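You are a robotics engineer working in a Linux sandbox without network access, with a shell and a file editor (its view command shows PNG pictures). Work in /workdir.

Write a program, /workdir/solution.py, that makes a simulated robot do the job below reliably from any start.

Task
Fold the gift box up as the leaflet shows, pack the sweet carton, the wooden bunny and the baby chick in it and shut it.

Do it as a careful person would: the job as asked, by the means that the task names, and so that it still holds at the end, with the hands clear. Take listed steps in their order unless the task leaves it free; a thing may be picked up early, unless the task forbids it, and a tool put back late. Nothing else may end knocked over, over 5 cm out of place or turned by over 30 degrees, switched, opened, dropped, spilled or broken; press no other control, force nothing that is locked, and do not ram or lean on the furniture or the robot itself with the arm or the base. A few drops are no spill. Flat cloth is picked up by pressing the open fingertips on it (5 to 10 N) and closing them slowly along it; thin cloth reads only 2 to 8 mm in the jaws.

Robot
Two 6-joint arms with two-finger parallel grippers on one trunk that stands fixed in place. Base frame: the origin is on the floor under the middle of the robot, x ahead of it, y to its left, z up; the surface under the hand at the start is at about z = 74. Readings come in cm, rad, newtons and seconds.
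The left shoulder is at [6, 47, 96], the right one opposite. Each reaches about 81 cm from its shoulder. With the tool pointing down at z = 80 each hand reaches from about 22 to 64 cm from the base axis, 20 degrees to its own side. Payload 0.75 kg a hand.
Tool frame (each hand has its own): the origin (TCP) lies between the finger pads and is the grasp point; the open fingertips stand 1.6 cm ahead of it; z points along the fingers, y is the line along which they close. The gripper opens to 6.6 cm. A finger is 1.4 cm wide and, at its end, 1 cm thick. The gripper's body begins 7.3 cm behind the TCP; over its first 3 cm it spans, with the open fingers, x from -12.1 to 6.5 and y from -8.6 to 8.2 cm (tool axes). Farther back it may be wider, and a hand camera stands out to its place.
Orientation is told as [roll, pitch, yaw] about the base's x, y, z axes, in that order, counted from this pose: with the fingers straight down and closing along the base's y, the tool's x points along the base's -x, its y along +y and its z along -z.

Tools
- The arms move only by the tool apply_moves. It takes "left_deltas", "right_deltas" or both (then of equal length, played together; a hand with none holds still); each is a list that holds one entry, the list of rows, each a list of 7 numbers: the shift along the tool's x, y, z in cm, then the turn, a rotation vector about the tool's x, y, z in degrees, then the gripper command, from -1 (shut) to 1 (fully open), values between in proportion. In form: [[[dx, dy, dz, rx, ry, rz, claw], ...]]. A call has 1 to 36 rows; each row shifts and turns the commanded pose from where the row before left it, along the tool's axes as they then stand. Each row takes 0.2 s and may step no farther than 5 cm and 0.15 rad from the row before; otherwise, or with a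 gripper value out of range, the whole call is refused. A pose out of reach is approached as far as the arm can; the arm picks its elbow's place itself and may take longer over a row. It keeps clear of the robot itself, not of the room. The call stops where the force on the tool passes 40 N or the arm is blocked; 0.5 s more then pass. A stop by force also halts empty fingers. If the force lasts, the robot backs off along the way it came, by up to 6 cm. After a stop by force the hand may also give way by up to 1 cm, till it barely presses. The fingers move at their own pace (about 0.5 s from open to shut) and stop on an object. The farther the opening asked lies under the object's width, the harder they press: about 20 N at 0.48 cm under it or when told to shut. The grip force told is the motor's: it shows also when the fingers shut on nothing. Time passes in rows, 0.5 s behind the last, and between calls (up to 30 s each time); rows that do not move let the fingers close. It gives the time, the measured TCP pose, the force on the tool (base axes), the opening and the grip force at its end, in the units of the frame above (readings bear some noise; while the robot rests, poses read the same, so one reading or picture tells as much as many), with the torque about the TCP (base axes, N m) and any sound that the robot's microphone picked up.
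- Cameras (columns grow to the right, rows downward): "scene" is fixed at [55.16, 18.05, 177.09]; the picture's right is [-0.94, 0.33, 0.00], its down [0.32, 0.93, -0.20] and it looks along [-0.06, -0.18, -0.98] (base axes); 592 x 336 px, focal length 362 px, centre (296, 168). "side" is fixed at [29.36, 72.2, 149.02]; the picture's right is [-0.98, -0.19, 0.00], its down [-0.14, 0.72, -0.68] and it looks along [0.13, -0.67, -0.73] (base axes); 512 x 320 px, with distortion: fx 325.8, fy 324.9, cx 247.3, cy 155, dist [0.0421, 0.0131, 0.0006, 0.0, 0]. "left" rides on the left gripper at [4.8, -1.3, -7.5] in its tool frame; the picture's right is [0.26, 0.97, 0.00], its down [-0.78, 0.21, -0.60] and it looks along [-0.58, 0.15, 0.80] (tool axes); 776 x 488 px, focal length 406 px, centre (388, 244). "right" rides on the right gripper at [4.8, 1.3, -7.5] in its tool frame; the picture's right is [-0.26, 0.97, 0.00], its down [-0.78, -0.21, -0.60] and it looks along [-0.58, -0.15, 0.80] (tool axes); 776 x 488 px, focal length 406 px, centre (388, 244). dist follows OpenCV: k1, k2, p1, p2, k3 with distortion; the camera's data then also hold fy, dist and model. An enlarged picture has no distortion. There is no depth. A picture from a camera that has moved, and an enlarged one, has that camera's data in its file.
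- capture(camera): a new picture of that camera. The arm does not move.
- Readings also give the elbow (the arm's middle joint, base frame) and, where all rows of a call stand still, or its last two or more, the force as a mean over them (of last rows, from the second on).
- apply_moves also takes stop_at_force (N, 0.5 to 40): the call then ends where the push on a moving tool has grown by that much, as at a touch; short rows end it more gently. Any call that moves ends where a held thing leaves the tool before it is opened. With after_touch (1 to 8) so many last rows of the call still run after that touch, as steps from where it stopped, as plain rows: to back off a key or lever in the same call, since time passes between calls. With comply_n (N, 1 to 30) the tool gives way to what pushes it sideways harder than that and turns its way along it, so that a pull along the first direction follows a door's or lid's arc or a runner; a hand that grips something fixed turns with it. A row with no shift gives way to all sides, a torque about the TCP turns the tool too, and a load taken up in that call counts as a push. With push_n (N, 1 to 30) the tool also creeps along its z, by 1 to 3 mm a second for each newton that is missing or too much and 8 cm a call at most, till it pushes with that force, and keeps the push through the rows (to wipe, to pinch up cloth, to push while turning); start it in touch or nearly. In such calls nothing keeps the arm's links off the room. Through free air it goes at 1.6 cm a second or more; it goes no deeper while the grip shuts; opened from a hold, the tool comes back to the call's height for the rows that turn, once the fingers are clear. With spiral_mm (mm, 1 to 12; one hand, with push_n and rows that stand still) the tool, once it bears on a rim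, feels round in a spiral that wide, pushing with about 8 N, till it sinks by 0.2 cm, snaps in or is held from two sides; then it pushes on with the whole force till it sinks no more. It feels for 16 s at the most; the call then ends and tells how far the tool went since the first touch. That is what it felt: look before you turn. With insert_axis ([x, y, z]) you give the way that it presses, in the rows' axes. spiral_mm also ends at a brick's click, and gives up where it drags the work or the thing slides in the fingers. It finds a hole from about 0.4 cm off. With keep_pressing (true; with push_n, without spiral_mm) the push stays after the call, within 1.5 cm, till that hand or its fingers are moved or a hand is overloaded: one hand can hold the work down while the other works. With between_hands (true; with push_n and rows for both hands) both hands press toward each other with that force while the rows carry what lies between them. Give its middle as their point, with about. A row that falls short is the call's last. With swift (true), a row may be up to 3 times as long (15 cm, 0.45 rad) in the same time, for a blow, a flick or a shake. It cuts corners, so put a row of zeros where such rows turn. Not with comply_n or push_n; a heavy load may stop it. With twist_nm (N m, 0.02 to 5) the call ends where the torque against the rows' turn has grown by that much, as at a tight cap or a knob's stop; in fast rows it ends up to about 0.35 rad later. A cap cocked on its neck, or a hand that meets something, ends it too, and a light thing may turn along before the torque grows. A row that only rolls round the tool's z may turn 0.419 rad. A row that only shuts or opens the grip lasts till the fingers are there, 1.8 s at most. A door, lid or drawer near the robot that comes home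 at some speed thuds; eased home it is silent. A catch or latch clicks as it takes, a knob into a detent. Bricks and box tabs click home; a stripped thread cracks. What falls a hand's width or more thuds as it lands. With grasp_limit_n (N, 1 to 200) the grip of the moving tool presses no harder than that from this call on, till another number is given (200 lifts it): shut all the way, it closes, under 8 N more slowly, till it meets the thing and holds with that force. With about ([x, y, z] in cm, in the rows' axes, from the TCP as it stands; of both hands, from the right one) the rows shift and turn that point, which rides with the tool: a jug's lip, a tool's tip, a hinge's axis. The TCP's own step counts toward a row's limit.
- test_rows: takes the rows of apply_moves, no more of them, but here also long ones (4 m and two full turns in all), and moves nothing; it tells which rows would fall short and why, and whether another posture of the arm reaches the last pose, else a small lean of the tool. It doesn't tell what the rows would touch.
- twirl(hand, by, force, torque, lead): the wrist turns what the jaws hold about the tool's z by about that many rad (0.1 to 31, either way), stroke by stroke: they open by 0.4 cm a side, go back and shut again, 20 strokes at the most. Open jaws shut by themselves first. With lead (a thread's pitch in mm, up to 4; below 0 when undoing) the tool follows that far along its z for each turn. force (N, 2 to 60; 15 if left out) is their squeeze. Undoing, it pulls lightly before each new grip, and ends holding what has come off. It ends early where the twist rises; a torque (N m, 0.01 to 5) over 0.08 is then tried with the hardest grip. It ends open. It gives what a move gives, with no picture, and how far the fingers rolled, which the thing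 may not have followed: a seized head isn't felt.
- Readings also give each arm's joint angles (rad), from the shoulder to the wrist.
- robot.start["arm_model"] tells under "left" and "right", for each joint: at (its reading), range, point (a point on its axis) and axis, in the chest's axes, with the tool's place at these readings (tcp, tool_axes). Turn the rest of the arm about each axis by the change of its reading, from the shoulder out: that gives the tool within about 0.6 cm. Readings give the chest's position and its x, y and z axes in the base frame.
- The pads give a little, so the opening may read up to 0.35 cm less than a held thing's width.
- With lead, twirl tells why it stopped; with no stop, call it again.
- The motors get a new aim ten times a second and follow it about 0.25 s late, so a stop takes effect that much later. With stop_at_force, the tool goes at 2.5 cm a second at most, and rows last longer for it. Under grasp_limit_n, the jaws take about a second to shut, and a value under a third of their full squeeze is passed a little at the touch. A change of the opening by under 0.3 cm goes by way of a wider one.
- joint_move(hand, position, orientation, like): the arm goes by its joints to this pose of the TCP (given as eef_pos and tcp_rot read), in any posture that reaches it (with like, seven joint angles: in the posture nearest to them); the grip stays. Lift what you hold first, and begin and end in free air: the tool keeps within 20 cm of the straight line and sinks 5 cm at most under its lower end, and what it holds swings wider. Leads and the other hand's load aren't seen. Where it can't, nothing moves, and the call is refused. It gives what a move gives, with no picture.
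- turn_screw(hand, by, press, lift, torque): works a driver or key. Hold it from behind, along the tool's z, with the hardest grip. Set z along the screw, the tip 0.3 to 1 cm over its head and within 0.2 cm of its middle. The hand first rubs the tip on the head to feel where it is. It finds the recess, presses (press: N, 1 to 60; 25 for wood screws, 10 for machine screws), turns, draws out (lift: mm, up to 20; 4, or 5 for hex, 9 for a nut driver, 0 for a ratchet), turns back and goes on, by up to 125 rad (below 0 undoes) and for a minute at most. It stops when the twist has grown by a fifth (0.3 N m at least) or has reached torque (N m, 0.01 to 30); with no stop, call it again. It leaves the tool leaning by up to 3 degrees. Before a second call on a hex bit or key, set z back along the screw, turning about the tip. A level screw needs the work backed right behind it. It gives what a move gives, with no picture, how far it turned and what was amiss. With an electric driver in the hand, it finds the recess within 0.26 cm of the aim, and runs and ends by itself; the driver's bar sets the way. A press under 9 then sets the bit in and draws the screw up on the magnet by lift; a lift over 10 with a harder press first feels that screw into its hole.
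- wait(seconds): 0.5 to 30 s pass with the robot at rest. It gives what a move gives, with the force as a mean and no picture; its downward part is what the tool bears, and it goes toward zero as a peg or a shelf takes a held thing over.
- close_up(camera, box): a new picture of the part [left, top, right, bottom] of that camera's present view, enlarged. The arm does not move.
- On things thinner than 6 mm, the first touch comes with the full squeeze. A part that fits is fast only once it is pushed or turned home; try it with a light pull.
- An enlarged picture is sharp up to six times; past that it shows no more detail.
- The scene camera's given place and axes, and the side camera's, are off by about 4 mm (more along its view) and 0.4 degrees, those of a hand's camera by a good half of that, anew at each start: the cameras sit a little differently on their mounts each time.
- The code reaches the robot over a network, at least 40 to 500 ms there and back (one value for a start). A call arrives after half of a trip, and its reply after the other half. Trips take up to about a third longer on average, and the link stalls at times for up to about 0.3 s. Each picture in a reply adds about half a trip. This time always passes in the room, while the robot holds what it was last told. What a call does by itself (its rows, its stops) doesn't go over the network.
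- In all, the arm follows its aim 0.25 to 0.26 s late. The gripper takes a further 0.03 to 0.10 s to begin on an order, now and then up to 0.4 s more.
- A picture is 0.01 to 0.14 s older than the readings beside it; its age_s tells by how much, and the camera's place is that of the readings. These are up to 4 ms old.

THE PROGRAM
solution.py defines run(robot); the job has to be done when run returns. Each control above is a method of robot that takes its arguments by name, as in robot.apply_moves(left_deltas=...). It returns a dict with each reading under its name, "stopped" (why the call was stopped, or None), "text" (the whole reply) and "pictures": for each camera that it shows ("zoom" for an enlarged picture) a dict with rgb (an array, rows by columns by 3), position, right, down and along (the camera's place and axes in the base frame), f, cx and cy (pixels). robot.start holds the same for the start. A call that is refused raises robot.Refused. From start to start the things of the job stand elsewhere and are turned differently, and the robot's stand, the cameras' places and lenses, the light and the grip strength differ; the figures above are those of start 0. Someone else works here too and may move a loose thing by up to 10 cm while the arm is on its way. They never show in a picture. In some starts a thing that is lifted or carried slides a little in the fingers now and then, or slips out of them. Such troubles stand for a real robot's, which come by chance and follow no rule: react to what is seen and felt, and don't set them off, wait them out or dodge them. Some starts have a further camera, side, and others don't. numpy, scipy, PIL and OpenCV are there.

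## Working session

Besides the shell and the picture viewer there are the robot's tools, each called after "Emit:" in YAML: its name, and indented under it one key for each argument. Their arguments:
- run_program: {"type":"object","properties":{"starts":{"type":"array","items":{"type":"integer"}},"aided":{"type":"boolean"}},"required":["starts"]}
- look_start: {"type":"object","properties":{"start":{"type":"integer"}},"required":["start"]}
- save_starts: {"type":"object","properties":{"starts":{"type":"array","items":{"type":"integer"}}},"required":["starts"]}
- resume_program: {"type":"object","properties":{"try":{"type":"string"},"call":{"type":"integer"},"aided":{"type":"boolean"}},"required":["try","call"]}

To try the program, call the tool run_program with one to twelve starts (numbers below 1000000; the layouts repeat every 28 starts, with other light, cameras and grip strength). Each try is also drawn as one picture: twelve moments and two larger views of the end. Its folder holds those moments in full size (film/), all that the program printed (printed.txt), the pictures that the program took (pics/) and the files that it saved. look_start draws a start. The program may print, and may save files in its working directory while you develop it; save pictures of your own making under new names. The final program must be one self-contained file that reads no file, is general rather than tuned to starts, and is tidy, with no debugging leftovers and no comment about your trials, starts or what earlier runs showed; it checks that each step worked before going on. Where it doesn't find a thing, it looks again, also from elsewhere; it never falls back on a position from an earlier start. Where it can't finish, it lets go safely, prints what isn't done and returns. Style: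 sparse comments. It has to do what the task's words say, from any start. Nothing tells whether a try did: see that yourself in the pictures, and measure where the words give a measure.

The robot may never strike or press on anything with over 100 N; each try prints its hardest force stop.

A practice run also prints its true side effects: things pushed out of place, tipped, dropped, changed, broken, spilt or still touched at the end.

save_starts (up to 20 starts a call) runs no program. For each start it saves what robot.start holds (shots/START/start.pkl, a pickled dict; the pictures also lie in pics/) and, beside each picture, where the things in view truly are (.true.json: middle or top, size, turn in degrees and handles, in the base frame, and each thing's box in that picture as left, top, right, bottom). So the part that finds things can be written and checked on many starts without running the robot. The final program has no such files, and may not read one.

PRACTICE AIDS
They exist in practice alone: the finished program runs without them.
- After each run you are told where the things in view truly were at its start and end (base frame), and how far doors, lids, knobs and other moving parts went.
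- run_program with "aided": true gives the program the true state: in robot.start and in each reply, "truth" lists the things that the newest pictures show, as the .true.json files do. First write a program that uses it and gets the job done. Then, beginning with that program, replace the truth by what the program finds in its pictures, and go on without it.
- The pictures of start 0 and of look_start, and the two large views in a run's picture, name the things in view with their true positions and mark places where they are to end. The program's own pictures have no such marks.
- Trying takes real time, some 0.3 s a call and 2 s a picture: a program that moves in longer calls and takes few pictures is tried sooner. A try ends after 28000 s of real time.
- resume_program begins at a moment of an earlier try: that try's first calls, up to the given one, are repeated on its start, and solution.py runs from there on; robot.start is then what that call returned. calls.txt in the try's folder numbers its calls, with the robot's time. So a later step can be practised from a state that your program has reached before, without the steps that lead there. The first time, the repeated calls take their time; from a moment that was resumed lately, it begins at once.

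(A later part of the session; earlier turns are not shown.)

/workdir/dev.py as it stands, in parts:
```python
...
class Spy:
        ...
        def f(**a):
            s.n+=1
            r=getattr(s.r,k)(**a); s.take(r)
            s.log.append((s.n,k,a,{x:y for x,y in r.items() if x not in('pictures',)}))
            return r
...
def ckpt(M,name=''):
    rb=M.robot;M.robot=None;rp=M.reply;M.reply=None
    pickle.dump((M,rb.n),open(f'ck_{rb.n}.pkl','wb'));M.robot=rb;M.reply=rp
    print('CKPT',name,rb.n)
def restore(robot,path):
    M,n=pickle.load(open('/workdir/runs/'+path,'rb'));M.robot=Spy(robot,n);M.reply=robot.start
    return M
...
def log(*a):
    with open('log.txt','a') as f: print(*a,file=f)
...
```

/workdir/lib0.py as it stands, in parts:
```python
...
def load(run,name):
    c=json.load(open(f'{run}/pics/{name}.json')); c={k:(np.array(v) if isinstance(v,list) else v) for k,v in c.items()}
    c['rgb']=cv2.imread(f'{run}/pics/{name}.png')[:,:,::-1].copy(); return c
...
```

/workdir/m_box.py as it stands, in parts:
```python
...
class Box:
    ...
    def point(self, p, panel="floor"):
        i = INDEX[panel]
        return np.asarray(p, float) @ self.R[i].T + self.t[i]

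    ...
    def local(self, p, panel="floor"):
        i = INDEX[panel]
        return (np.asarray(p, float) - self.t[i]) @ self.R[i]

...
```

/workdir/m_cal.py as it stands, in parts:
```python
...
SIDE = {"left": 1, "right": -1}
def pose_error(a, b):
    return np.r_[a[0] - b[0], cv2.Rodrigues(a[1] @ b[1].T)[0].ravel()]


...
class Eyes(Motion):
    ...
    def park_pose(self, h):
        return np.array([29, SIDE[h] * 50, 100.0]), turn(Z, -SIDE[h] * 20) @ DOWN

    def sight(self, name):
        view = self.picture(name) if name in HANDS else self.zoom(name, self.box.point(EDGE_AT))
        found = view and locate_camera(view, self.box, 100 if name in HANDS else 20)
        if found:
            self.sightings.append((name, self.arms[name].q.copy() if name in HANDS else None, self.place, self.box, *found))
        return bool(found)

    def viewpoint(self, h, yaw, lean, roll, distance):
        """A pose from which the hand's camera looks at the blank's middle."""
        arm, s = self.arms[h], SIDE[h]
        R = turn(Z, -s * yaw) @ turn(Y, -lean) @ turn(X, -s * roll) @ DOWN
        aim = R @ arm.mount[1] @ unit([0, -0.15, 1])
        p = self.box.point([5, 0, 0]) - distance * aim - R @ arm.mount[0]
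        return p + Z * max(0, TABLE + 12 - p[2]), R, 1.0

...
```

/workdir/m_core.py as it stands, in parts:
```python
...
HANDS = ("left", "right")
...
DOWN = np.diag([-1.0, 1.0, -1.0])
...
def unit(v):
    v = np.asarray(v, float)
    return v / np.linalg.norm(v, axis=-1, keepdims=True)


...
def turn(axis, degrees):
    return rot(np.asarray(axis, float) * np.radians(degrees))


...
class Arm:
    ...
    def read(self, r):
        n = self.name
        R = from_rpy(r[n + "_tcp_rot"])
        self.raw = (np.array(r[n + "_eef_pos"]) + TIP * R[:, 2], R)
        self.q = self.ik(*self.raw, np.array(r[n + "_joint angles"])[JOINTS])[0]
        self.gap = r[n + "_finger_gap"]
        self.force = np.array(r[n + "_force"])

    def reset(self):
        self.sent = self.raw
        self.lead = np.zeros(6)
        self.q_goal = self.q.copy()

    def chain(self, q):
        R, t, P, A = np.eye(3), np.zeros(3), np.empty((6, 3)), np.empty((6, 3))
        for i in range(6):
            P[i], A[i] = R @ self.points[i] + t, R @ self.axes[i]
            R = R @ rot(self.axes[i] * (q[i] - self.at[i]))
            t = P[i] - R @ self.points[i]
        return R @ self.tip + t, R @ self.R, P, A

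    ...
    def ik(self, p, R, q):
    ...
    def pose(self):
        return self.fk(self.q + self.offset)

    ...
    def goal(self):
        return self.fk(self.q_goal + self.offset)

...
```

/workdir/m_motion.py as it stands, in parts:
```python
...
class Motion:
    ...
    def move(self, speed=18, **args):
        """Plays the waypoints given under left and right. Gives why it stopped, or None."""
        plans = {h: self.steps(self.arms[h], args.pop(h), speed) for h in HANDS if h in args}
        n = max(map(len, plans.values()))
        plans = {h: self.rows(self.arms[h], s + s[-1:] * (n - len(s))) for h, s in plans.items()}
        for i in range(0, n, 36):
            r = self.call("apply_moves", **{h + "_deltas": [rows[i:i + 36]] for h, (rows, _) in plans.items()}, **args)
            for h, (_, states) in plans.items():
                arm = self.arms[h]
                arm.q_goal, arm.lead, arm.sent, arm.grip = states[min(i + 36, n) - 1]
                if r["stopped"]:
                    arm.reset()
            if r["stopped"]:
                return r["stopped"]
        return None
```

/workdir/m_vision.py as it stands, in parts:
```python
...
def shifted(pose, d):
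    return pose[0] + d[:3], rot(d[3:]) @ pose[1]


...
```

```bash
cd /workdir; d=$(ls -d runs/* | tail -1); echo $d; cat $d/log.txt; ls $d $d/pics; head -3 $d/calls.txt
```

```text
runs/008_start5
[[ 0.04 -1.    0.07]
 [-0.8   0.    0.6 ]
 [-0.6  -0.08 -0.8 ]] [[-1.   -0.04  0.04]
 [-0.06  0.74 -0.67]
 [ 0.   -0.67 -0.74]]
32 hold L [-7.61 14.32  1.22] [-1.1  0.5  1.7] R [ 0.25 -0.87  0.85] [-1.3 -5.6  5.8] left front ear=0 front=0 box[35.0, 8.2, 74.1] 3 t0 
33 hold L [-7.6  14.31  1.22] [0.6 1.  2.6] R [ 0.4  -0.62  0.84] [-3.5 -5.4  9. ] left front ear=0 front=0 box[35.1, 8.5, 74.1] 3 t0 
34 hold L [-7.59 14.3   1.22] [-1.2  0.8  1. ] R [ 0.56 -0.39  0.83] [-3.4 -6.5 11.2] left front ear=0 front=0 box[35.2, 8.7, 74.1] 3 t0 
35 hold L [-7.58 14.3   1.22] [-1.9  0.3  1.9] R [ 0.68 -0.2   0.84] [-4.3 -7.1 15. ] left front ear=0 front=0 box[35.3, 8.9, 74.1] 3 t0 
36 hold L [-7.58 14.29  1.22] [-0.5  0.5  1.2] R [0.85 0.06 0.83] [-4.3 -7.6 18.5] left front ear=0 front=0 box[35.5, 9.2, 74.1] 2 t0 
37 down L [-7.59 14.32  0.78] [0.  1.5 3.9] R [0.86 0.07 0.83] [-4.  -7.3 17.9] left front ear=-0 front=0 box[35.5, 9.2, 74.1] 3 t0 
38 down L [-7.59 14.27  0.7 ] [-3.4  6.6 11.8] R [0.87 0.08 0.83] [-5.  -8.6 19.2] left front ear=-0 front=0 box[35.5, 9.2, 74.1] 3 t0 
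39 down L [-7.55 14.25  0.64] [-7.2 14.  25.8] R [0.89 0.07 0.83] [-4.5 -7.3 17.5] left front ear=-0 front=0 box[35.5, 9.2, 74.1] 3 t0 
40 down L [-7.58 14.    0.91] [-1.1 -0.4  2.8] R [0.89 0.07 0.88] [-1.  -0.9  2. ] left front ear=-0 front=0 box[35.5, 9.2, 74.1] 3 t0 stopped in row 1 (left hand): the force on the tool passed its limit at 42 N (the readings are from after the stop); the commanded pose is now the measured one
41 in L [-7.56 13.97  0.85] [-0.3  0.4  2.5] R [0.87 0.06 0.89] [-1.2 -0.2  0.9] left front ear=-0 front=-0 box[35.5, 9.2, 74.1] 3 t0 stopped in row 3 (left hand): the force on the tool passed its limit at 45 N (the readings are from after the stop); the commanded pose is now the measured one
42 in L [-7.52 14.02  0.66] [-8.9 19.2 34.3] R [0.88 0.06 0.9 ] [-0.5 -1.3  1.6] left front ear=-0 front=-0 box[35.5, 9.2, 74.1] 3 t0 
43 in L [-7.51 13.92  0.79] [-2.7  5.5  8.5] R [0.89 0.04 0.89] [-0.7 -1.2  1.7] left front ear=-0 front=-0 box[35.6, 9.1, 74.1] 3 t0 
44 in L [-7.48 13.82  0.77] [-2.3  7.9 10.8] R [0.96 0.03 0.9 ] [-0.6 -1.9  0.5] left front ear=-0 front=-0 box[35.6, 9.0, 74.1] 3 t0 
45 in L [-7.41 13.39  0.83] [-2.7  4.6  7.4] R [0.97 0.02 0.9 ] [ 0.1 -1.3  1. ] left front ear=-0 front=-0 box[35.8, 8.6, 74.1] 3 t0 
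47 up L [-7.38 13.03  1.46] [ 0.9  0.3 -1.5] R [0.97 0.03 0.91] [-0.5 -0.3 -1. ] left front ear=-0 front=-0 box[35.8, 8.6, 74.1] 3 t0 
48 up L [-7.69 13.21  1.77] [ 0.6 -1.1 -2.4] R [0.97 0.03 0.91] [-0.8 -1.7  0.1] left front ear=-0 front=-0 box[35.8, 8.6, 74.1] 3 t0 
49 up L [-7.76 13.26  2.18] [ 0.4 -1.5 -3.9] R [0.97 0.03 0.91] [ 0.2 -1.  -0.8] left front ear=-0 front=-0 box[35.8, 8.6, 74.1] 3 t0 
50 up L [-7.87 13.09  2.65] [ 1.  -0.3 -2.9] R [0.97 0.04 0.91] [-0.3 -0.4 -0.3] left front ear=-0 front=-0 box[35.8, 8.6, 74.1] 3 t0 
51 up L [-7.55 12.37  3.37] [-0.6  1.6 -2.2] R [0.97 0.04 0.91] [-0.7 -0.6 -0.6] left front ear=-0 front=-0 box[35.8, 8.6, 74.1] 3 t0 
52 up L [-7.62 12.01  3.79] [-0.4  0.9 -2.9] R [0.96 0.04 0.92] [-0.5  0.1 -0.1] left front ear=-0 front=-0 box[35.8, 8.6, 74.1] 3 t0 
runs/008_start5:
calls.txt
ck_40.pkl
ck_53.pkl
film
film.png
log.txt
pics
printed.txt
solution.py

runs/008_start5/pics:
038_scene.json
038_scene.png
058_zoom.json
058_zoom.png
066_zoom.json
066_zoom.png
1 3.1 s apply_moves
2 3.2 s capture
3 3.5 s close_up
```

```bash
cd /workdir; sed -n '26,60p' runs/008_start5/calls.txt | tr '\n' ';'; ls runs/007_start5/pics | grep png | tr '\n' ' '; python3 -c "
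import pickle
from m_cal import *
np.set_printoptions(precision=3,suppress=True,linewidth=200)
for n in (40,53):
  M,_=pickle.load(open(f'runs/008_start5/ck_{n}.pkl','rb'))
  for a in M.arms.values(): print(a.q,a.q_goal,a.lead)
"
```

```text
26 55.8 s apply_moves;27 55.8 s capture;28 61.6 s apply_moves;29 61.7 s capture;30 65.7 s apply_moves;31 67.5 s apply_moves;32 68.3 s apply_moves;33 69.1 s apply_moves;34 69.9 s apply_moves;35 70.7 s apply_moves;36 71.5 s apply_moves;37 72.2 s apply_moves;38 73.0 s apply_moves;39 73.8 s apply_moves;40 74.9 s apply_moves;41 76.6 s apply_moves;42 77.6 s apply_moves;43 78.9 s apply_moves;44 79.7 s apply_moves;45 80.5 s apply_moves;46 80.5 s close_up;47 81.5 s apply_moves;48 82.3 s apply_moves;49 83.1 s apply_moves;50 83.8 s apply_moves;51 84.8 s apply_moves;52 85.8 s apply_moves;53 85.9 s close_up;000_left.png 000_right.png 000_scene.png 000_side.png 002_scene.png 003_zoom.png 004_zoom.png 006_left.png 009_left.png 011_left.png 014_left.png 016_left.png 019_left.png 023_right.png 025_right.png 028_right.png 030_right.png 033_right.png [ 0.522  0.47   2.557  1.934  0.707 -1.394] [ 0.522  0.47   2.557  1.934  0.707 -1.394] [0. 0. 0. 0. 0. 0.]
[ 0.961  0.878  1.376  0.931  0.385 -1.345] [ 0.963  0.904  1.402  0.94   0.38  -1.355] [ 0.004  0.011 -0.009  0.005 -0.003 -0.006]
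[ 0.598  0.347  2.539  1.858  0.634 -1.186] [ 0.632  0.39   2.513  1.881  0.605 -1.182] [ 0.004 -0.011 -0.009 -0.005 -0.003  0.006]
[ 0.959  0.879  1.373  0.922  0.391 -1.339] [ 0.963  0.904  1.402  0.94   0.38  -1.355] [ 0.004  0.011 -0.009  0.005 -0.003 -0.006]
```

View /workdir/runs/008_start5/pics/058_zoom.png

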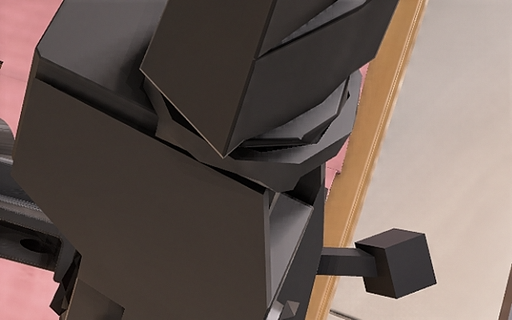

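```bash
cd /workdir; cat >> dev.py <<'EOF'
def wrap(f):
    def run(robot):
        import traceback
        H={}
        try: f(robot,H)
        except Exception: print(traceback.format_exc()[-900:])
        finally:
            if 'M' in H: ckpt(H['M'],'end'); pickle.dump(H['M'].robot.log,open('calls.pkl','wb'))
    return run
EOF
python3 - <<'EOF'
s=open('/workdir/m_motion.py').read()
s=s.replace('''                if r["stopped"]:
                    arm.reset()
            if r["stopped"]:
''','''            if r["stopped"]:
                for arm in self.arms.values():
                    arm.reset()
''')
open('/workdir/m_motion.py','w').write(s)
EOF
cat > solution.py <<'EOF'
import sys; sys.path.insert(0,'/workdir')
from m_cal import *
from dev import *
@wrap
def run(robot,H):
    M=H['M']=restore(robot,'007_start5/ck_28.pkl');B=M.box
    def P(x,y,z): return B.point([x,y,z-.1])
    rng=np.random.default_rng(2)
    D=[]
    for h in HANDS:
        a=M.arms[h];s=SIDE[h];n=0
        while n<12:
            spec=(rng.uniform(-20,120),rng.uniform(-30,30),rng.uniform(-35,35),rng.uniform(20,30))
            p,R,g=M.viewpoint(h,*spec);p=p+np.r_[rng.uniform(-3,3),s*rng.uniform(0,8),-rng.uniform(0,5)]
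            q,e=a.ik(p,R,a.q+a.offset)
            if e>.01 or np.linalg.norm(p-19.5*R[:,2]-a.points[1])>58 or abs(q[4])<.4 or R[2,2]>-.75 or p[0]<27: continue
            M.move(**{h:[(p,R,g)]});n+=1
            log(h,np.round(spec),M.sight(h),a.pose[0]-a.goal[0])
        for xy,R in(((0,s*5+1),turn(Z,-s*60)@turn(Y,-8)@DOWN),((-2,s*17),turn(Z,-s*60)@DOWN),((0,s*5),turn(Z,-s*70)@turn(Y,-35)@DOWN),((2,s*5),turn(X,-s*35)@DOWN)):
            M.move(**{h:[(P(*xy,6),R,-1)]});M.move(**{h:[(P(*xy,1.3),R)]},speed=8)
            for z in(.9,.6,.3,0,-.3):
                M.move(**{h:[(P(*xy,z),R)]},speed=3)
                log(h,z,B.local(a.pose[0])+[0,0,.1],a.force,(a.q-a.ik(*a.sent,a.q)[0])*1000)
                D.append((h,a.q.copy(),a.sent,a.force,M.reply[h+'_moment']))
                if np.linalg.norm(a.force)>20:break
            M.move(**{h:[(P(*xy,6),R)]})
        M.move(**{h:[(P(0,s*8,20),R)]});M.move(**{h:[M.park_pose(h)+(1,)]})
    pickle.dump(D,open('D.pkl','wb'))
EOF
```

```text
(no output)
```

Emit:
resume_program:
  try: "007_start5"
  call: 28

```text
start 5: the program ran to its end; ended at 256 s after 116 calls; force stops 0; side effects: none; picture: runs/009_start5/film.png
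truly, at the start (base frame, cm): gift box middle [34.9, 8.1, 74.1], turned -87.0 degrees; sweet carton middle [54.2, -16.2, 75.5], turned -12.0 degrees; gift box inside top [35.3, 8.1, 74.2], turned -87.0 degrees; wooden bunny middle [52.9, -24.3, 75.3], turned -102.0 degrees; baby chick middle [50.8, -32.0, 76.1], turned -12.0 degrees; gift box right inner wall middle [35.8, -10.4, 74.1], turned to 0.0 degrees (shut 90.0, open 0.0); gift box right wall top middle [35.6, -7.2, 74.1], turned to 0.0 degrees (shut 90.0, open 0.0); gift box right outer wall middle [35.5, -4.0, 74.1], turned to -0.0 degrees (shut 90.0, open 0.0); gift tray middle [52.5, -24.0, 74.5], turned -12.0 degrees; gift box right back ear middle [43.6, -2.7, 74.1], turned to 0.0 degrees (shut 90.0, open 0.0); gift box right front ear middle [27.2, -3.5, 74.1], turned to -0.0 degrees (shut 90.0, open 0.0); gift box front wall middle [26.6, 7.7, 74.1], turned to 0.0 degrees (shut 90.0, open 0.0); gift box right lid wing middle [52.1, -1.6, 74.1], turned to 0.0 degrees (shut 90.0, open 0.0); gift box left front ear middle [26.2, 18.9, 74.1], turned to -0.0 degrees (shut 90.0, open 0.0); gift box left outer wall middle [34.3, 20.2, 74.1], turned to -0.0 degrees (shut 90.0, open 0.0); gift box back wall middle [43.2, 8.5, 74.1], turned to -0.0 degrees (shut 90.0, open 0.0)
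truly, at the end (base frame, cm): gift box middle [35.8, 8.7, 74.1], turned -88.0 degrees; sweet carton middle [54.2, -16.2, 75.5], turned -12.0 degrees; gift box inside top [36.2, 8.7, 74.2], turned -88.0 degrees; wooden bunny middle [52.9, -24.3, 75.3], turned -102.0 degrees; baby chick middle [50.8, -32.0, 76.1], turned -12.0 degrees; blue t-shirt middle [36.0, -68.8, 76.3]; gift box left inner wall middle [35.0, 27.2, 74.1], turned to 0.3 degrees (shut 90.0, open 0.0); gift box left wall top middle [35.1, 24.0, 74.1], turned to -0.2 degrees (shut 90.0, open 0.0); gift box left outer wall middle [35.3, 20.8, 74.1], turned to 0.1 degrees (shut 90.0, open 0.0); checked napkin middle [56.5, -65.1, 75.5]; gift box left front ear middle [27.1, 19.5, 74.1], turned to 0.0 degrees (shut 90.0, open 0.0); gift box left back ear middle [43.5, 20.2, 74.1], turned to 0.0 degrees (shut 90.0, open 0.0); gift tray middle [52.5, -24.0, 74.5], turned -12.0 degrees
truly, parts that move: gift box right inner wall turns from 90 (shut) to 0 (open) degrees: 0 at the start, 0 to 0.2 on the way, 0.2 at the end; gift box right wall top turns from 90 (shut) to 0 (open) degrees: 0 at the start, -0.2 to 0 on the way, -0.2 at the end; gift box right outer wall turns from 90 (shut) to 0 (open) degrees: -0 at the start, -0 to 0.1 on the way, 0 at the end; gift box right back ear turns from 90 (shut) to 0 (open) degrees: 0 at the start, 0 to 0.1 on the way, 0.1 at the end; gift box right front ear turns from 90 (shut) to 0 (open) degrees: -0 at the start, -0 to -0 on the way, 0 at the end; gift box front wall turns from 90 (shut) to 0 (open) degrees: 0 at the start, 0 to 0.1 on the way, 0.1 at the end; gift box right lid wing turns from 90 (shut) to 0 (open) degrees: 0 at the start, 0 to 0 on the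 way, 0 at the end; gift box left front ear turns from 90 (shut) to 0 (open) degrees: -0 at the start, -0 to -0 on the way, 0 at the end
CKPT end 144
```

```bash
cd /workdir; d=$(ls -d runs/* | tail -1); echo $d; cat $d/log.txt
```

```text
runs/009_start5
left [ 17. -12.  22.  21.] True [-0.16 -0.29 -0.01]
left [-12. -14.  11.  26.] True [-0.02 -0.2  -0.12]
left [39.  8. 33. 27.] True [-0.07 -0.31  0.1 ]
left [52. 23. 19. 23.] True [-0.05 -0.32  0.1 ]
left [37.  1.  7. 29.] True [ 0.04 -0.2   0.23]
left [96. -0. 13. 23.] True [-0.07 -0.19 -0.07]
left [-15.  12.  -3.  29.] True [ 0.   -0.09  0.12]
left [63. 16. -6. 22.] True [-0.05 -0.21  0.14]
left [ -4. -29.  23.  21.] False [-0.05 -0.27  0.11]
left [51. 26. 18. 26.] True [ 0.04 -0.35  0.22]
left [12. 11.  4. 20.] True [ 0.06 -0.21  0.2 ]
left [ 42. -11. -32.  24.] True [ 0.02 -0.28  0.05]
left 0.9 [0.03 5.8  0.99] [ 1.4 -0.3  0.9] [  5.44 -10.06  -8.52  -0.34   1.82   8.82]
left 0.6 [0.02 5.82 0.7 ] [ 0.4 -0.1  0.8] [  5.64 -10.75  -7.61  -1.21   1.6   10.07]
left 0.3 [0.02 5.86 0.47] [-0.7 -0.8  1.5] [  4.28 -12.26  -8.25   1.25   6.19   6.84]
left 0 [0.01 5.87 0.31] [-1.9  1.8  7.7] [  4.49 -16.16  -6.94   0.5    9.09   7.94]
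left -0.3 [0.03 5.84 0.3 ] [-3.2  3.2 12. ] [  4.37 -23.29  -6.05   0.67  13.87   7.97]
left 0.9 [-2.02 16.89  0.98] [ 0.5 -0.6  1.2] [  3.63 -10.88  -8.16  14.62   7.17  -8.61]
left 0.6 [-2.   16.92  0.62] [-0.2  0.   1.7] [ 3.   -9.25 -7.93 13.51  5.31 -7.91]
left 0.3 [-2.05 16.97  0.35] [-0.6 -0.3  1.6] [  2.64 -10.49  -7.22  14.99   8.39  -8.28]
left 0 [-2.02 16.93  0.25] [-1.4  2.1  7.9] [  2.92 -15.4   -8.94  14.81  15.23  -7.79]
left -0.3 [-2.   16.94  0.23] [-3.9  4.4 15.7] [  3.39 -24.26  -6.98  11.73  20.88  -7.69]
left 0.9 [0.   4.69 1.09] [-1.7  2.   2.8] [  0.93 -11.66  -1.51 -44.69  -7.08  56.78]
left 0.6 [0.07 4.5  0.95] [-1.5  1.7  2.1] [  1.97 -12.65   3.76   8.19  -0.41   5.45]
left 0.3 [0.03 4.49 0.65] [-2.6  1.5  1.9] [  1.63 -12.65   4.56   0.99   1.48  10.41]
left 0 [0.1  4.37 0.63] [-1.9  3.   6.8] [  1.57 -18.61   3.46  -8.83   2.45  18.34]
left -0.3 [0.18 4.22 0.65] [-4.3  4.7 11.6] [  2.39 -25.36   3.08  -8.48   3.14  19.77]
left 0.9 [2.08 4.55 1.18] [-2.   1.8  2.2] [ 7.87 -9.31  3.45  7.2   9.64  1.9 ]
left 0.6 [2.1  4.54 0.87] [-3.   0.5  1.8] [ 7.75 -8.89  2.4   5.42 10.01  2.89]
left 0.3 [2.23 4.45 0.75] [-3.3  1.9  6. ] [  7.26 -11.44   0.46   7.27  10.75   3.58]
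left 0 [2.28 4.38 0.71] [-4.4  3.8  9.7] [  7.01 -17.53   2.    10.69  12.12   0.9 ]
left -0.3 [2.41 4.26 0.67] [-4.6  4.7 12. ] [  6.84 -21.88  -1.35   5.02  13.9    9.02]
right [44. 10. 28. 29.] True [-0.06 -0.04  0.09]
right [ -5. -30.  28.  27.] True [ 0.06 -0.04 -0.16]
right [116. -14. -17.  24.] True [ 0.11 -0.12 -0.33]
right [ 1.  1. 12. 25.] True [-0.01 -0.07 -0.4 ]
right [114. -20. -24.  24.] True [ 0.21 -0.07 -0.35]
right [54. -5. 11. 29.] True [ 0.19  0.03 -0.47]
right [112.   7. -24.  23.] True [ 0.05 -0.09 -0.22]
right [ 95.  -3. -16.  24.] True [ 0.15 -0.09  0.01]
right [35. 14.  7. 29.] True [ 0.04 -0.08 -0.26]
right [ 99.  10. -19.  28.] True [ 0.09 -0.08  0.13]
right [ 77.  -2. -13.  29.] True [ 0.04 -0.03 -0.08]
right [70. 11. 17. 29.] True [ 0.38 -0.29 -0.02]
right 0.9 [-0.17 -4.03  0.75] [0.4 0.5 1.7] [ 0.87 -7.67 -4.91 -4.63  5.99 -1.53]
right 0.6 [-0.2  -4.07  0.54] [-1.3 -1.7  4.6] [ 1.64 -9.77 -4.19 -6.89  9.44  0.34]
right 0.3 [-0.19 -4.06  0.52] [-3.9 -6.8  7.3] [  1.22 -14.31  -4.99  -5.67  14.92  -0.7 ]
right 0 [-0.13 -3.95  0.53] [-5.  -7.4 10.2] [  0.93 -18.26  -7.42  -4.7   17.71  -1.58]
right -0.3 [-0.06 -3.84  0.51] [-5.1 -8.3 13.1] [  1.06 -20.55 -11.97  -4.92  22.25  -1.38]
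right 0.9 [ -1.77 -17.18   0.87] [-0.6 -0.1  1.3] [  1.08  -6.41 -11.18  -3.26  10.2   -1.24]
right 0.6 [ -1.79 -17.17   0.58] [0.2 0.1 1.8] [  1.41  -7.01 -10.47  -3.07  10.08  -1.2 ]
right 0.3 [ -1.79 -17.19   0.37] [-0.3 -0.2  3. ] [ 1.15 -9.17 -9.6  -2.93 11.38 -1.69]
right 0 [ -1.78 -17.18   0.36] [-2.3 -1.5  7.3] [  1.11 -15.03 -10.06  -2.94  17.88  -1.72]
right -0.3 [ -1.77 -17.16   0.35] [-3.8 -4.7 13.4] [  1.15 -21.76  -8.54  -2.7   21.49  -1.91]
right 0.9 [ 0.12 -5.23  0.79] [-2.3 -2.7  2. ] [ -4.89  -9.58   7.07 -58.99   4.53  58.13]
right 0.6 [ 0.22 -4.96  0.78] [-1.4 -4.4  4.4] [ -4.61 -10.51   1.37 -55.2    8.29  50.57]
right 0.3 [ 0.28 -4.71  0.81] [-3.7 -4.3  7.3] [ -4.95 -13.23  -2.06 -42.87  12.89  41.5 ]
right 0 [ 0.38 -4.57  0.79] [-2.6 -4.   8.1] [ -3.24 -17.31  -1.31 -41.36   5.3   40.52]
right -0.3 [ 0.44 -4.49  0.76] [-4.  -4.5 11.1] [ -3.73 -22.05  -1.68 -42.84   6.86  40.43]
right 0.9 [ 2.15 -4.95  0.96] [-2.5 -2.   1.9] [  3.29  -7.75   4.41 -13.     7.57   8.41]
right 0.6 [ 2.24 -4.85  0.87] [-3.3 -3.7  4. ] [  3.18  -9.5    0.86 -14.93   8.89  10.79]
right 0.3 [ 2.33 -4.75  0.84] [-3.3 -4.2  6.9] [  2.96 -13.29  -0.28 -12.55   9.15  11.42]
right 0 [ 2.39 -4.67  0.84] [-4.1 -4.4  7.5] [  2.36 -18.67   1.18  -6.83   9.2    6.26]
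right -0.3 [ 2.48 -4.55  0.78] [-5.  -5.5 10.2] [  2.14 -21.12  -1.52  -4.72  10.05   4.99]
```

```bash
cd /workdir; cat > cal4.py <<'EOF'
import pickle,sys
from m_cal import *
np.set_printoptions(precision=2,suppress=True,linewidth=200)
def grav(arm,q):
    p,R,P,Ax=arm.chain(q)
    ms=[(1,(P[1]+P[2])/2,.8),(2,(P[2]+P[3])/2,.35),(3,(P[3]+P[4])/2,.4),(4,(P[4]+P[5])/2,.15),(5,p-R[:,2]*11-R[:,0]*1.5,.55)]
    return np.array([sum(np.cross(c-P[j],[0,0,-9.81*m])@Ax[j] for k,c,m in ms if k>=j)/100 for j in range(6)])
M,n=pickle.load(open('runs/009_start5/ck_144.pkl','rb'))
D=pickle.load(open('runs/009_start5/D.pkl','rb'))
for h in HANDS:
  a=M.arms[h];T=[];E=[]
  for hh,q,sent,F,Mo in D:
    if hh!=h: continue
    p,R,P,Ax=a.chain(q);p=p-TIP*R[:,2]
    T.append(np.cross(Ax,p-P)@F/100+Ax@Mo);E.append(q-a.ik(*sent,q)[0])
  T=np.array(T);E=np.array(E)
  print(h,[ (np.polyfit(T[:,j],E[:,j]*1000,1).round(1),np.corrcoef(T[:,j],E[:,j])[0,1].round(2)) for j in range(6)])
  S=[s for s in M.sightings if s[0]==h]
  pl=[0 if i<(6 if h=='left' else 5) or h=='left' else 1 for i in range(len(S))]
  W=[np.linalg.inv(np.linalg.cholesky(s[5]+np.diag([0.02]*3+[0.0006]*3)**2)) for s in S]
  G=[grav(a,s[1]) for s in S];CH=[a.chain(s[1]) for s in S]
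  def model(x,use):
    out=[]
    for s,k,w,g in zip(S,pl,W,G):
        q=s[1]+x[:6]*.05
        if 'g' in use:q=q+x[18:24]*g*[0,.002,.003,.02,.02,.02]
        if 'b' in use:q=q+x[24:30]*np.tanh(g/.03)*.005
        if 's' in use:q=q+x[30:36]*(s[1]-a.at)*.01
        p,R,P,Ax=a.chain(q)
        if 'l' in use:p=p+.2*(x[36]*unit(P[2]-P[1])+x[37]*unit(P[4]-P[2])+x[38]*Z)
        if 't' in use:
            r=rot(np.r_[x[39:41],0]*.01);p=P[0]+r@(p-P[0]);R=r@R
        m=shifted(a.told_mount,x[6:12]*([.2]*3+[.004]*3));p,R=p+R@m[0],R@m[1]
        b=np.array([[34.9,8.1,3.2],[35.8,8.7,2.3]])[k]+x[12+3*k:15+3*k]*[.05,.05,.3] *(1 if k==0 else 5)
        back=turn(Z,s[3].state[2]-b[2])
        e=pose_error((back@(p-[*b[:2],0])+[*s[3].state[:2],0],back@R),s[4]);out.append(w@e)
    return np.r_[np.concatenate(out),x]
  for use in('','g','b','s','l','t','gb','gl','gt','gbslt'):
    r=least_squares(model,np.zeros(41),args=(use,));x=r.x
    print(use,round(r.cost*2),len(S)*6,'off',np.degrees(x[:6]*.05),'m',x[6:9]*.2,*[(k,x[i:j]) for k,i,j in(('g',19,24),('b',27,30),('s',30,36),('l',36,39),('t',39,41)) if k in use])
EOF
python3 cal4.py
```

```text
left [(array([3. , 3.9]), np.float64(0.42)), (array([ 3.5, -9. ]), np.float64(0.94)), (array([ 8.9, -3.4]), np.float64(0.8)), (array([-1.7,  2.6]), np.float64(-0.01)), (array([11. ,  2.8]), np.float64(0.78)), (array([89.7,  5.4]), np.float64(0.18))]
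 707 102 off [-1.59 -0.38  0.04  4.49  0.16 -2.69] m [-0.24  0.21  0.49]
g 610 102 off [-1.61 -0.48  0.49  4.53  0.18 -2.68] m [-0.25  0.21  0.5 ] ('g', array([ 0.05, -0.7 ,  0.27, -0.16, -1.22]))
b 637 102 off [-1.61 -0.43  0.17  4.53  0.11 -2.69] m [-0.23  0.21  0.47] ('b', array([ 0.11, -0.17, -0.4 ]))
s 614 102 off [-1.59 -0.47  0.02  4.51  0.22 -2.76] m [-0.25  0.22  0.55] ('s', array([ 0.04,  0.19,  0.14, -0.35, -0.01, -0.15]))
l 574 102 off [-1.63 -0.5   0.01  4.5   0.27 -2.67] m [-0.23  0.18  0.19] ('l', array([-1.49, -0.41, -0.9 ]))
t 345 102 off [-1.62 -0.35 -0.18  4.25  0.24 -2.88] m [-0.24  0.16  0.51] ('t', array([-0.43,  0.76]))
gb 605 102 off [-1.61 -0.46  0.47  4.53  0.16 -2.67] m [-0.24  0.21  0.5 ] ('g', array([ 0.04, -0.64,  0.33, -0.07,  0.14])) ('b', array([-0.09, -0.07, -0.33]))
gl 478 102 off [-1.64 -1.23  0.67  4.51  0.3  -2.62] m [-0.24  0.19  0.18] ('g', array([ 0.6 , -0.72,  0.18, -0.02,  0.02])) ('l', array([-1.6 , -0.04, -1.16]))
gt 309 102 off [-1.64 -0.03 -0.12  4.28  0.13 -2.86] m [-0.24  0.16  0.49] ('g', array([-0.01,  0.19,  0.36,  0.01, -1.52])) ('t', array([-0.91,  0.28]))
gbslt 208 102 off [-1.66 -0.5   0.05  4.3   0.26 -2.9 ] m [-0.22  0.14  0.24] ('g', array([ 0.19, -0.31, -0.35, -0.15,  0.09])) ('b', array([-0.09,  0.13,  0.12])) ('s', array([ 0.01, -0.1 , -0.16, -0.62, -0.16, -0.12])) ('l', array([-1.32, -0.66, -1.13])) ('t', array([-0.6 ,  0.48]))
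right [(array([ 1.8, -0.3]), np.float64(0.21)), (array([ 3.1, -5.5]), np.float64(0.96)), (array([ 5.1, -2.4]), np.float64(0.49)), (array([ 65.7, -20.2]), np.float64(0.25)), (array([6.7, 6.9]), np.float64(0.75)), (array([-53.1,  13. ]), np.float64(-0.06))]
 585 102 off [ 0.94  0.44 -0.2  -2.53 -0.54 -2.02] m [-0.02  0.17  0.23]
g 461 102 off [ 0.96  0.77 -0.1  -2.58 -0.73 -1.96] m [-0.01  0.16  0.18] ('g', array([-0.44,  0.19, -0.15,  0.  , -4.26]))
b 475 102 off [ 0.95  0.27  0.19 -2.57 -0.77 -2.01] m [-0.01  0.16  0.19] ('b', array([-0.07, -0.1 , -0.85]))
s 436 102 off [ 0.96  0.45 -0.05 -2.56 -0.76 -2.13] m [-0.03  0.16  0.24] ('s', array([-0.04, -0.52, -0.29, -0.09, -0.42, -0.33]))
l 544 102 off [ 0.95  0.11  0.05 -2.56 -0.48 -2.  ] m [-0.02  0.16  0.16] ('l', array([-0.17,  0.28, -0.99]))
t 474 102 off [ 0.95  0.53 -0.28 -2.29 -0.57 -1.72] m [-0.    0.13  0.18] ('t', array([-0.41, -0.59]))
gb 432 102 off [ 0.96  0.76 -0.17 -2.6  -0.75 -1.97] m [-0.01  0.17  0.16] ('g', array([-0.45,  0.42, -0.32,  0.08, -0.46])) ('b', array([ 0.12, -0.23, -0.75]))
gl 459 102 off [ 0.95  0.86 -0.13 -2.58 -0.76 -1.94] m [-0.01  0.17  0.17] ('g', array([-0.43,  0.1 , -0.15,  0.05, -4.53])) ('l', array([-0.29, -0.04,  0.41]))
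gt 364 102 off [ 0.96  0.91 -0.14 -2.33 -0.78 -1.68] m [0.01 0.12 0.14] ('g', array([-0.24,  0.2 ,  0.01,  0.1 , -4.11])) ('t', array([-0.02, -0.81]))
gbslt 251 102 off [ 0.91  0.7   0.56 -2.29 -1.   -1.82] m [-0.01  0.1   0.24] ('g', array([-0.33, -0.3 , -0.35, -0.07, -0.15])) ('b', array([ 0.05, -0.12, -0.49])) ('s', array([ 0.27, -0.3 , -0.92, -0.46, -0.8 , -0.29])) ('l', array([-0.12,  0.87,  0.1 ])) ('t', array([ 0.1 , -1.04]))
```

```bash
cd /workdir && ls && cat m_core.py m_motion.py
```

```text
__pycache__
cal1.pkl
cal1.py
cal2.py
cal3.py
cal4.py
col.py
dev.py
geo.py
lib0.py
m_box.py
m_cal.py
m_core.py
m_motion.py
m_vision.py
pics
runs
shots
solution.py
start0
t1.py
v
import cv2
import numpy as np
from scipy.ndimage import map_coordinates
from scipy.optimize import least_squares
from scipy.spatial.transform import Rotation

TABLE = 74.0
HANDS = ("left", "right")
TIP = 1.6  # fingertips ahead of the TCP
X, Y, Z = np.eye(3)
DOWN = np.diag([-1.0, 1.0, -1.0])
JOINTS = [0, 1, 3, 4, 5, 6]
LAG = np.array([4.4, 11.4, 8.7, 5.0, 3.3, 6.5]) / 1000  # joint friction, as the angle by which a joint trails
SAG = np.array([0.0, 1.8, 2.8, 0.0, 0.8, 0.0]) / 1000


class Failed(Exception):
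    pass


def unit(v):
    v = np.asarray(v, float)
    return v / np.linalg.norm(v, axis=-1, keepdims=True)


def rot(v):
    return cv2.Rodrigues(np.asarray(v, float))[0]


def turn(axis, degrees):
    return rot(np.asarray(axis, float) * np.radians(degrees))


def rotvec(R):
    return Rotation.from_matrix(R).as_rotvec()


def from_rpy(rpy):
    return Rotation.from_euler("xyz", rpy).as_matrix() @ DOWN


def tool_axes(along, closing):
    z = unit(along)
    y = unit(np.asarray(closing, float) - z * (z @ closing))
    return np.column_stack([np.cross(y, z), y, z])


class Arm:
    """Kinematics of one arm. True poses are those of the fingertips, with the joints' offsets added."""

    def __init__(self, name, start):
        m = start["arm_model"][name]
        chest = np.array([0.0, 0.0, round(start["chest position"][2], 1)])
        self.name = name
        self.at = np.array(m["at"])[JOINTS]
        self.points = np.array(m["point"])[JOINTS] + chest
        self.axes = unit(np.array(m["axis"])[JOINTS])
        self.limits = np.array(m["range"])[JOINTS]
        self.R = Rotation.from_matrix(np.array(m["tool_axes"]).T).as_matrix()
        self.tip = np.array(m["tcp"]) + chest + TIP * self.R[:, 2]
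        self.offset = np.zeros(6)
        self.lag, self.sag = LAG.copy(), SAG.copy()
        self.grip = 1.0
        self.read(start)
        self.reset()
        cam = start["pictures"][name]
        axes = self.raw[1].T @ np.column_stack([cam["right"], cam["down"], cam["along"]])
        self.told_mount = np.array([4.8, -1.3 if name == "left" else 1.3, -7.5 - TIP]), Rotation.from_matrix(axes).as_matrix()
        self.mount = self.told_mount

    def read(self, r):
        n = self.name
        R = from_rpy(r[n + "_tcp_rot"])
        self.raw = (np.array(r[n + "_eef_pos"]) + TIP * R[:, 2], R)
        self.q = self.ik(*self.raw, np.array(r[n + "_joint angles"])[JOINTS])[0]
        self.gap = r[n + "_finger_gap"]
        self.force = np.array(r[n + "_force"])

    def reset(self):
        self.sent = self.raw
        self.lead = np.zeros(6)
        self.q_goal = self.q.copy()

    def chain(self, q):
        R, t, P, A = np.eye(3), np.zeros(3), np.empty((6, 3)), np.empty((6, 3))
        for i in range(6):
            P[i], A[i] = R @ self.points[i] + t, R @ self.axes[i]
            R = R @ rot(self.axes[i] * (q[i] - self.at[i]))
            t = P[i] - R @ self.points[i]
        return R @ self.tip + t, R @ self.R, P, A

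    def fk(self, q):
        return self.chain(q)[:2]

    def ik(self, p, R, q):
        q = np.array(q, float)
        for _ in range(25):
            p0, R0, P, A = self.chain(q)
            e = np.r_[p - p0, 20 * cv2.Rodrigues(R @ R0.T)[0].ravel()]
            if np.abs(e).max() < 2e-3:
                break
            J = np.vstack([np.cross(A, p0 - P).T, 20 * A.T])
            d = J.T @ np.linalg.solve(J @ J.T + 0.05 * np.eye(6), e)
            q = np.clip(q + d * min(1.0, 0.4 / np.abs(d).max()), *self.limits.T)
        return q, np.abs(e).max()

    @property
    def pose(self):
        return self.fk(self.q + self.offset)

    @property
    def goal(self):
        return self.fk(self.q_goal + self.offset)

    def camera(self, q=None):
        p, R = self.fk((self.q if q is None else q) + self.offset)
        return p + R @ self.mount[0], R @ self.mount[1]
from m_core import *

# ---------------------------------------------------------------- motion


class Motion:
    def __init__(self, robot):
        self.robot = robot
        self.arms = {h: Arm(h, robot.start) for h in HANDS}
        self.reply = robot.start

    def call(self, name, **args):
        r = self.reply = getattr(self.robot, name)(**args)
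        if "left_eef_pos" in r:
            for arm in self.arms.values():
                arm.read(r)
        return r

    def steps(self, arm, way, speed):
        """Cuts waypoints (tip, axes[, grip]) into one true pose for each row."""
        (p0, R0), g0 = arm.goal, arm.grip
        out = []
        for w in way:
            p1, R1, g1 = np.asarray(w[0], float), w[1], w[2] if len(w) > 2 else g0
            v = rotvec(R1 @ R0.T)
            n = max(1, int(np.ceil(max(np.linalg.norm(p1 - p0) / (0.2 * speed), np.linalg.norm(v) / 0.11) - 1e-3)))
            out += [(p0 + (p1 - p0) * t, rot(v * t) @ R0, g0 + (g1 - g0) * t) for t in np.arange(1, n + 1) / n]
            p0, R0, g0 = p1, R1, g1
        return out

    def rows(self, arm, steps):
        rows, states = [], []
        q, (p0, R0), lead = arm.q_goal, arm.sent, arm.lead
        for p, R, g in steps:
            q1, miss = arm.ik(p, R, q + arm.offset)
            if miss > 0.1:
                raise Failed(f"the {arm.name} hand can't reach {np.round(p, 1)}")
            q1 = q1 - arm.offset
            lead = np.clip(lead + 2 * (q1 - q), -arm.lag, arm.lag)
            p1, R1 = arm.fk(q1 + lead - arm.sag)
            shift = R0.T @ (p1 - TIP * R1[:, 2] - p0 + TIP * R0[:, 2])
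            rows.append([*map(float, shift), *map(float, np.degrees(rotvec(R0.T @ R1))), float(np.clip(g, -1, 1))])
            q, p0, R0 = q1, p1, R1
            states.append((q, lead, (p1, R1), g))
        return rows, states

    def move(self, speed=18, **args):
        """Plays the waypoints given under left and right. Gives why it stopped, or None."""
        plans = {h: self.steps(self.arms[h], args.pop(h), speed) for h in HANDS if h in args}
        n = max(map(len, plans.values()))
        plans = {h: self.rows(self.arms[h], s + s[-1:] * (n - len(s))) for h, s in plans.items()}
        for i in range(0, n, 36):
            r = self.call("apply_moves", **{h + "_deltas": [rows[i:i + 36]] for h, (rows, _) in plans.items()}, **args)
            for h, (_, states) in plans.items():
                arm = self.arms[h]
                arm.q_goal, arm.lead, arm.sent, arm.grip = states[min(i + 36, n) - 1]
            if r["stopped"]:
                for arm in self.arms.values():
                    arm.reset()
                return r["stopped"]
        return None
```

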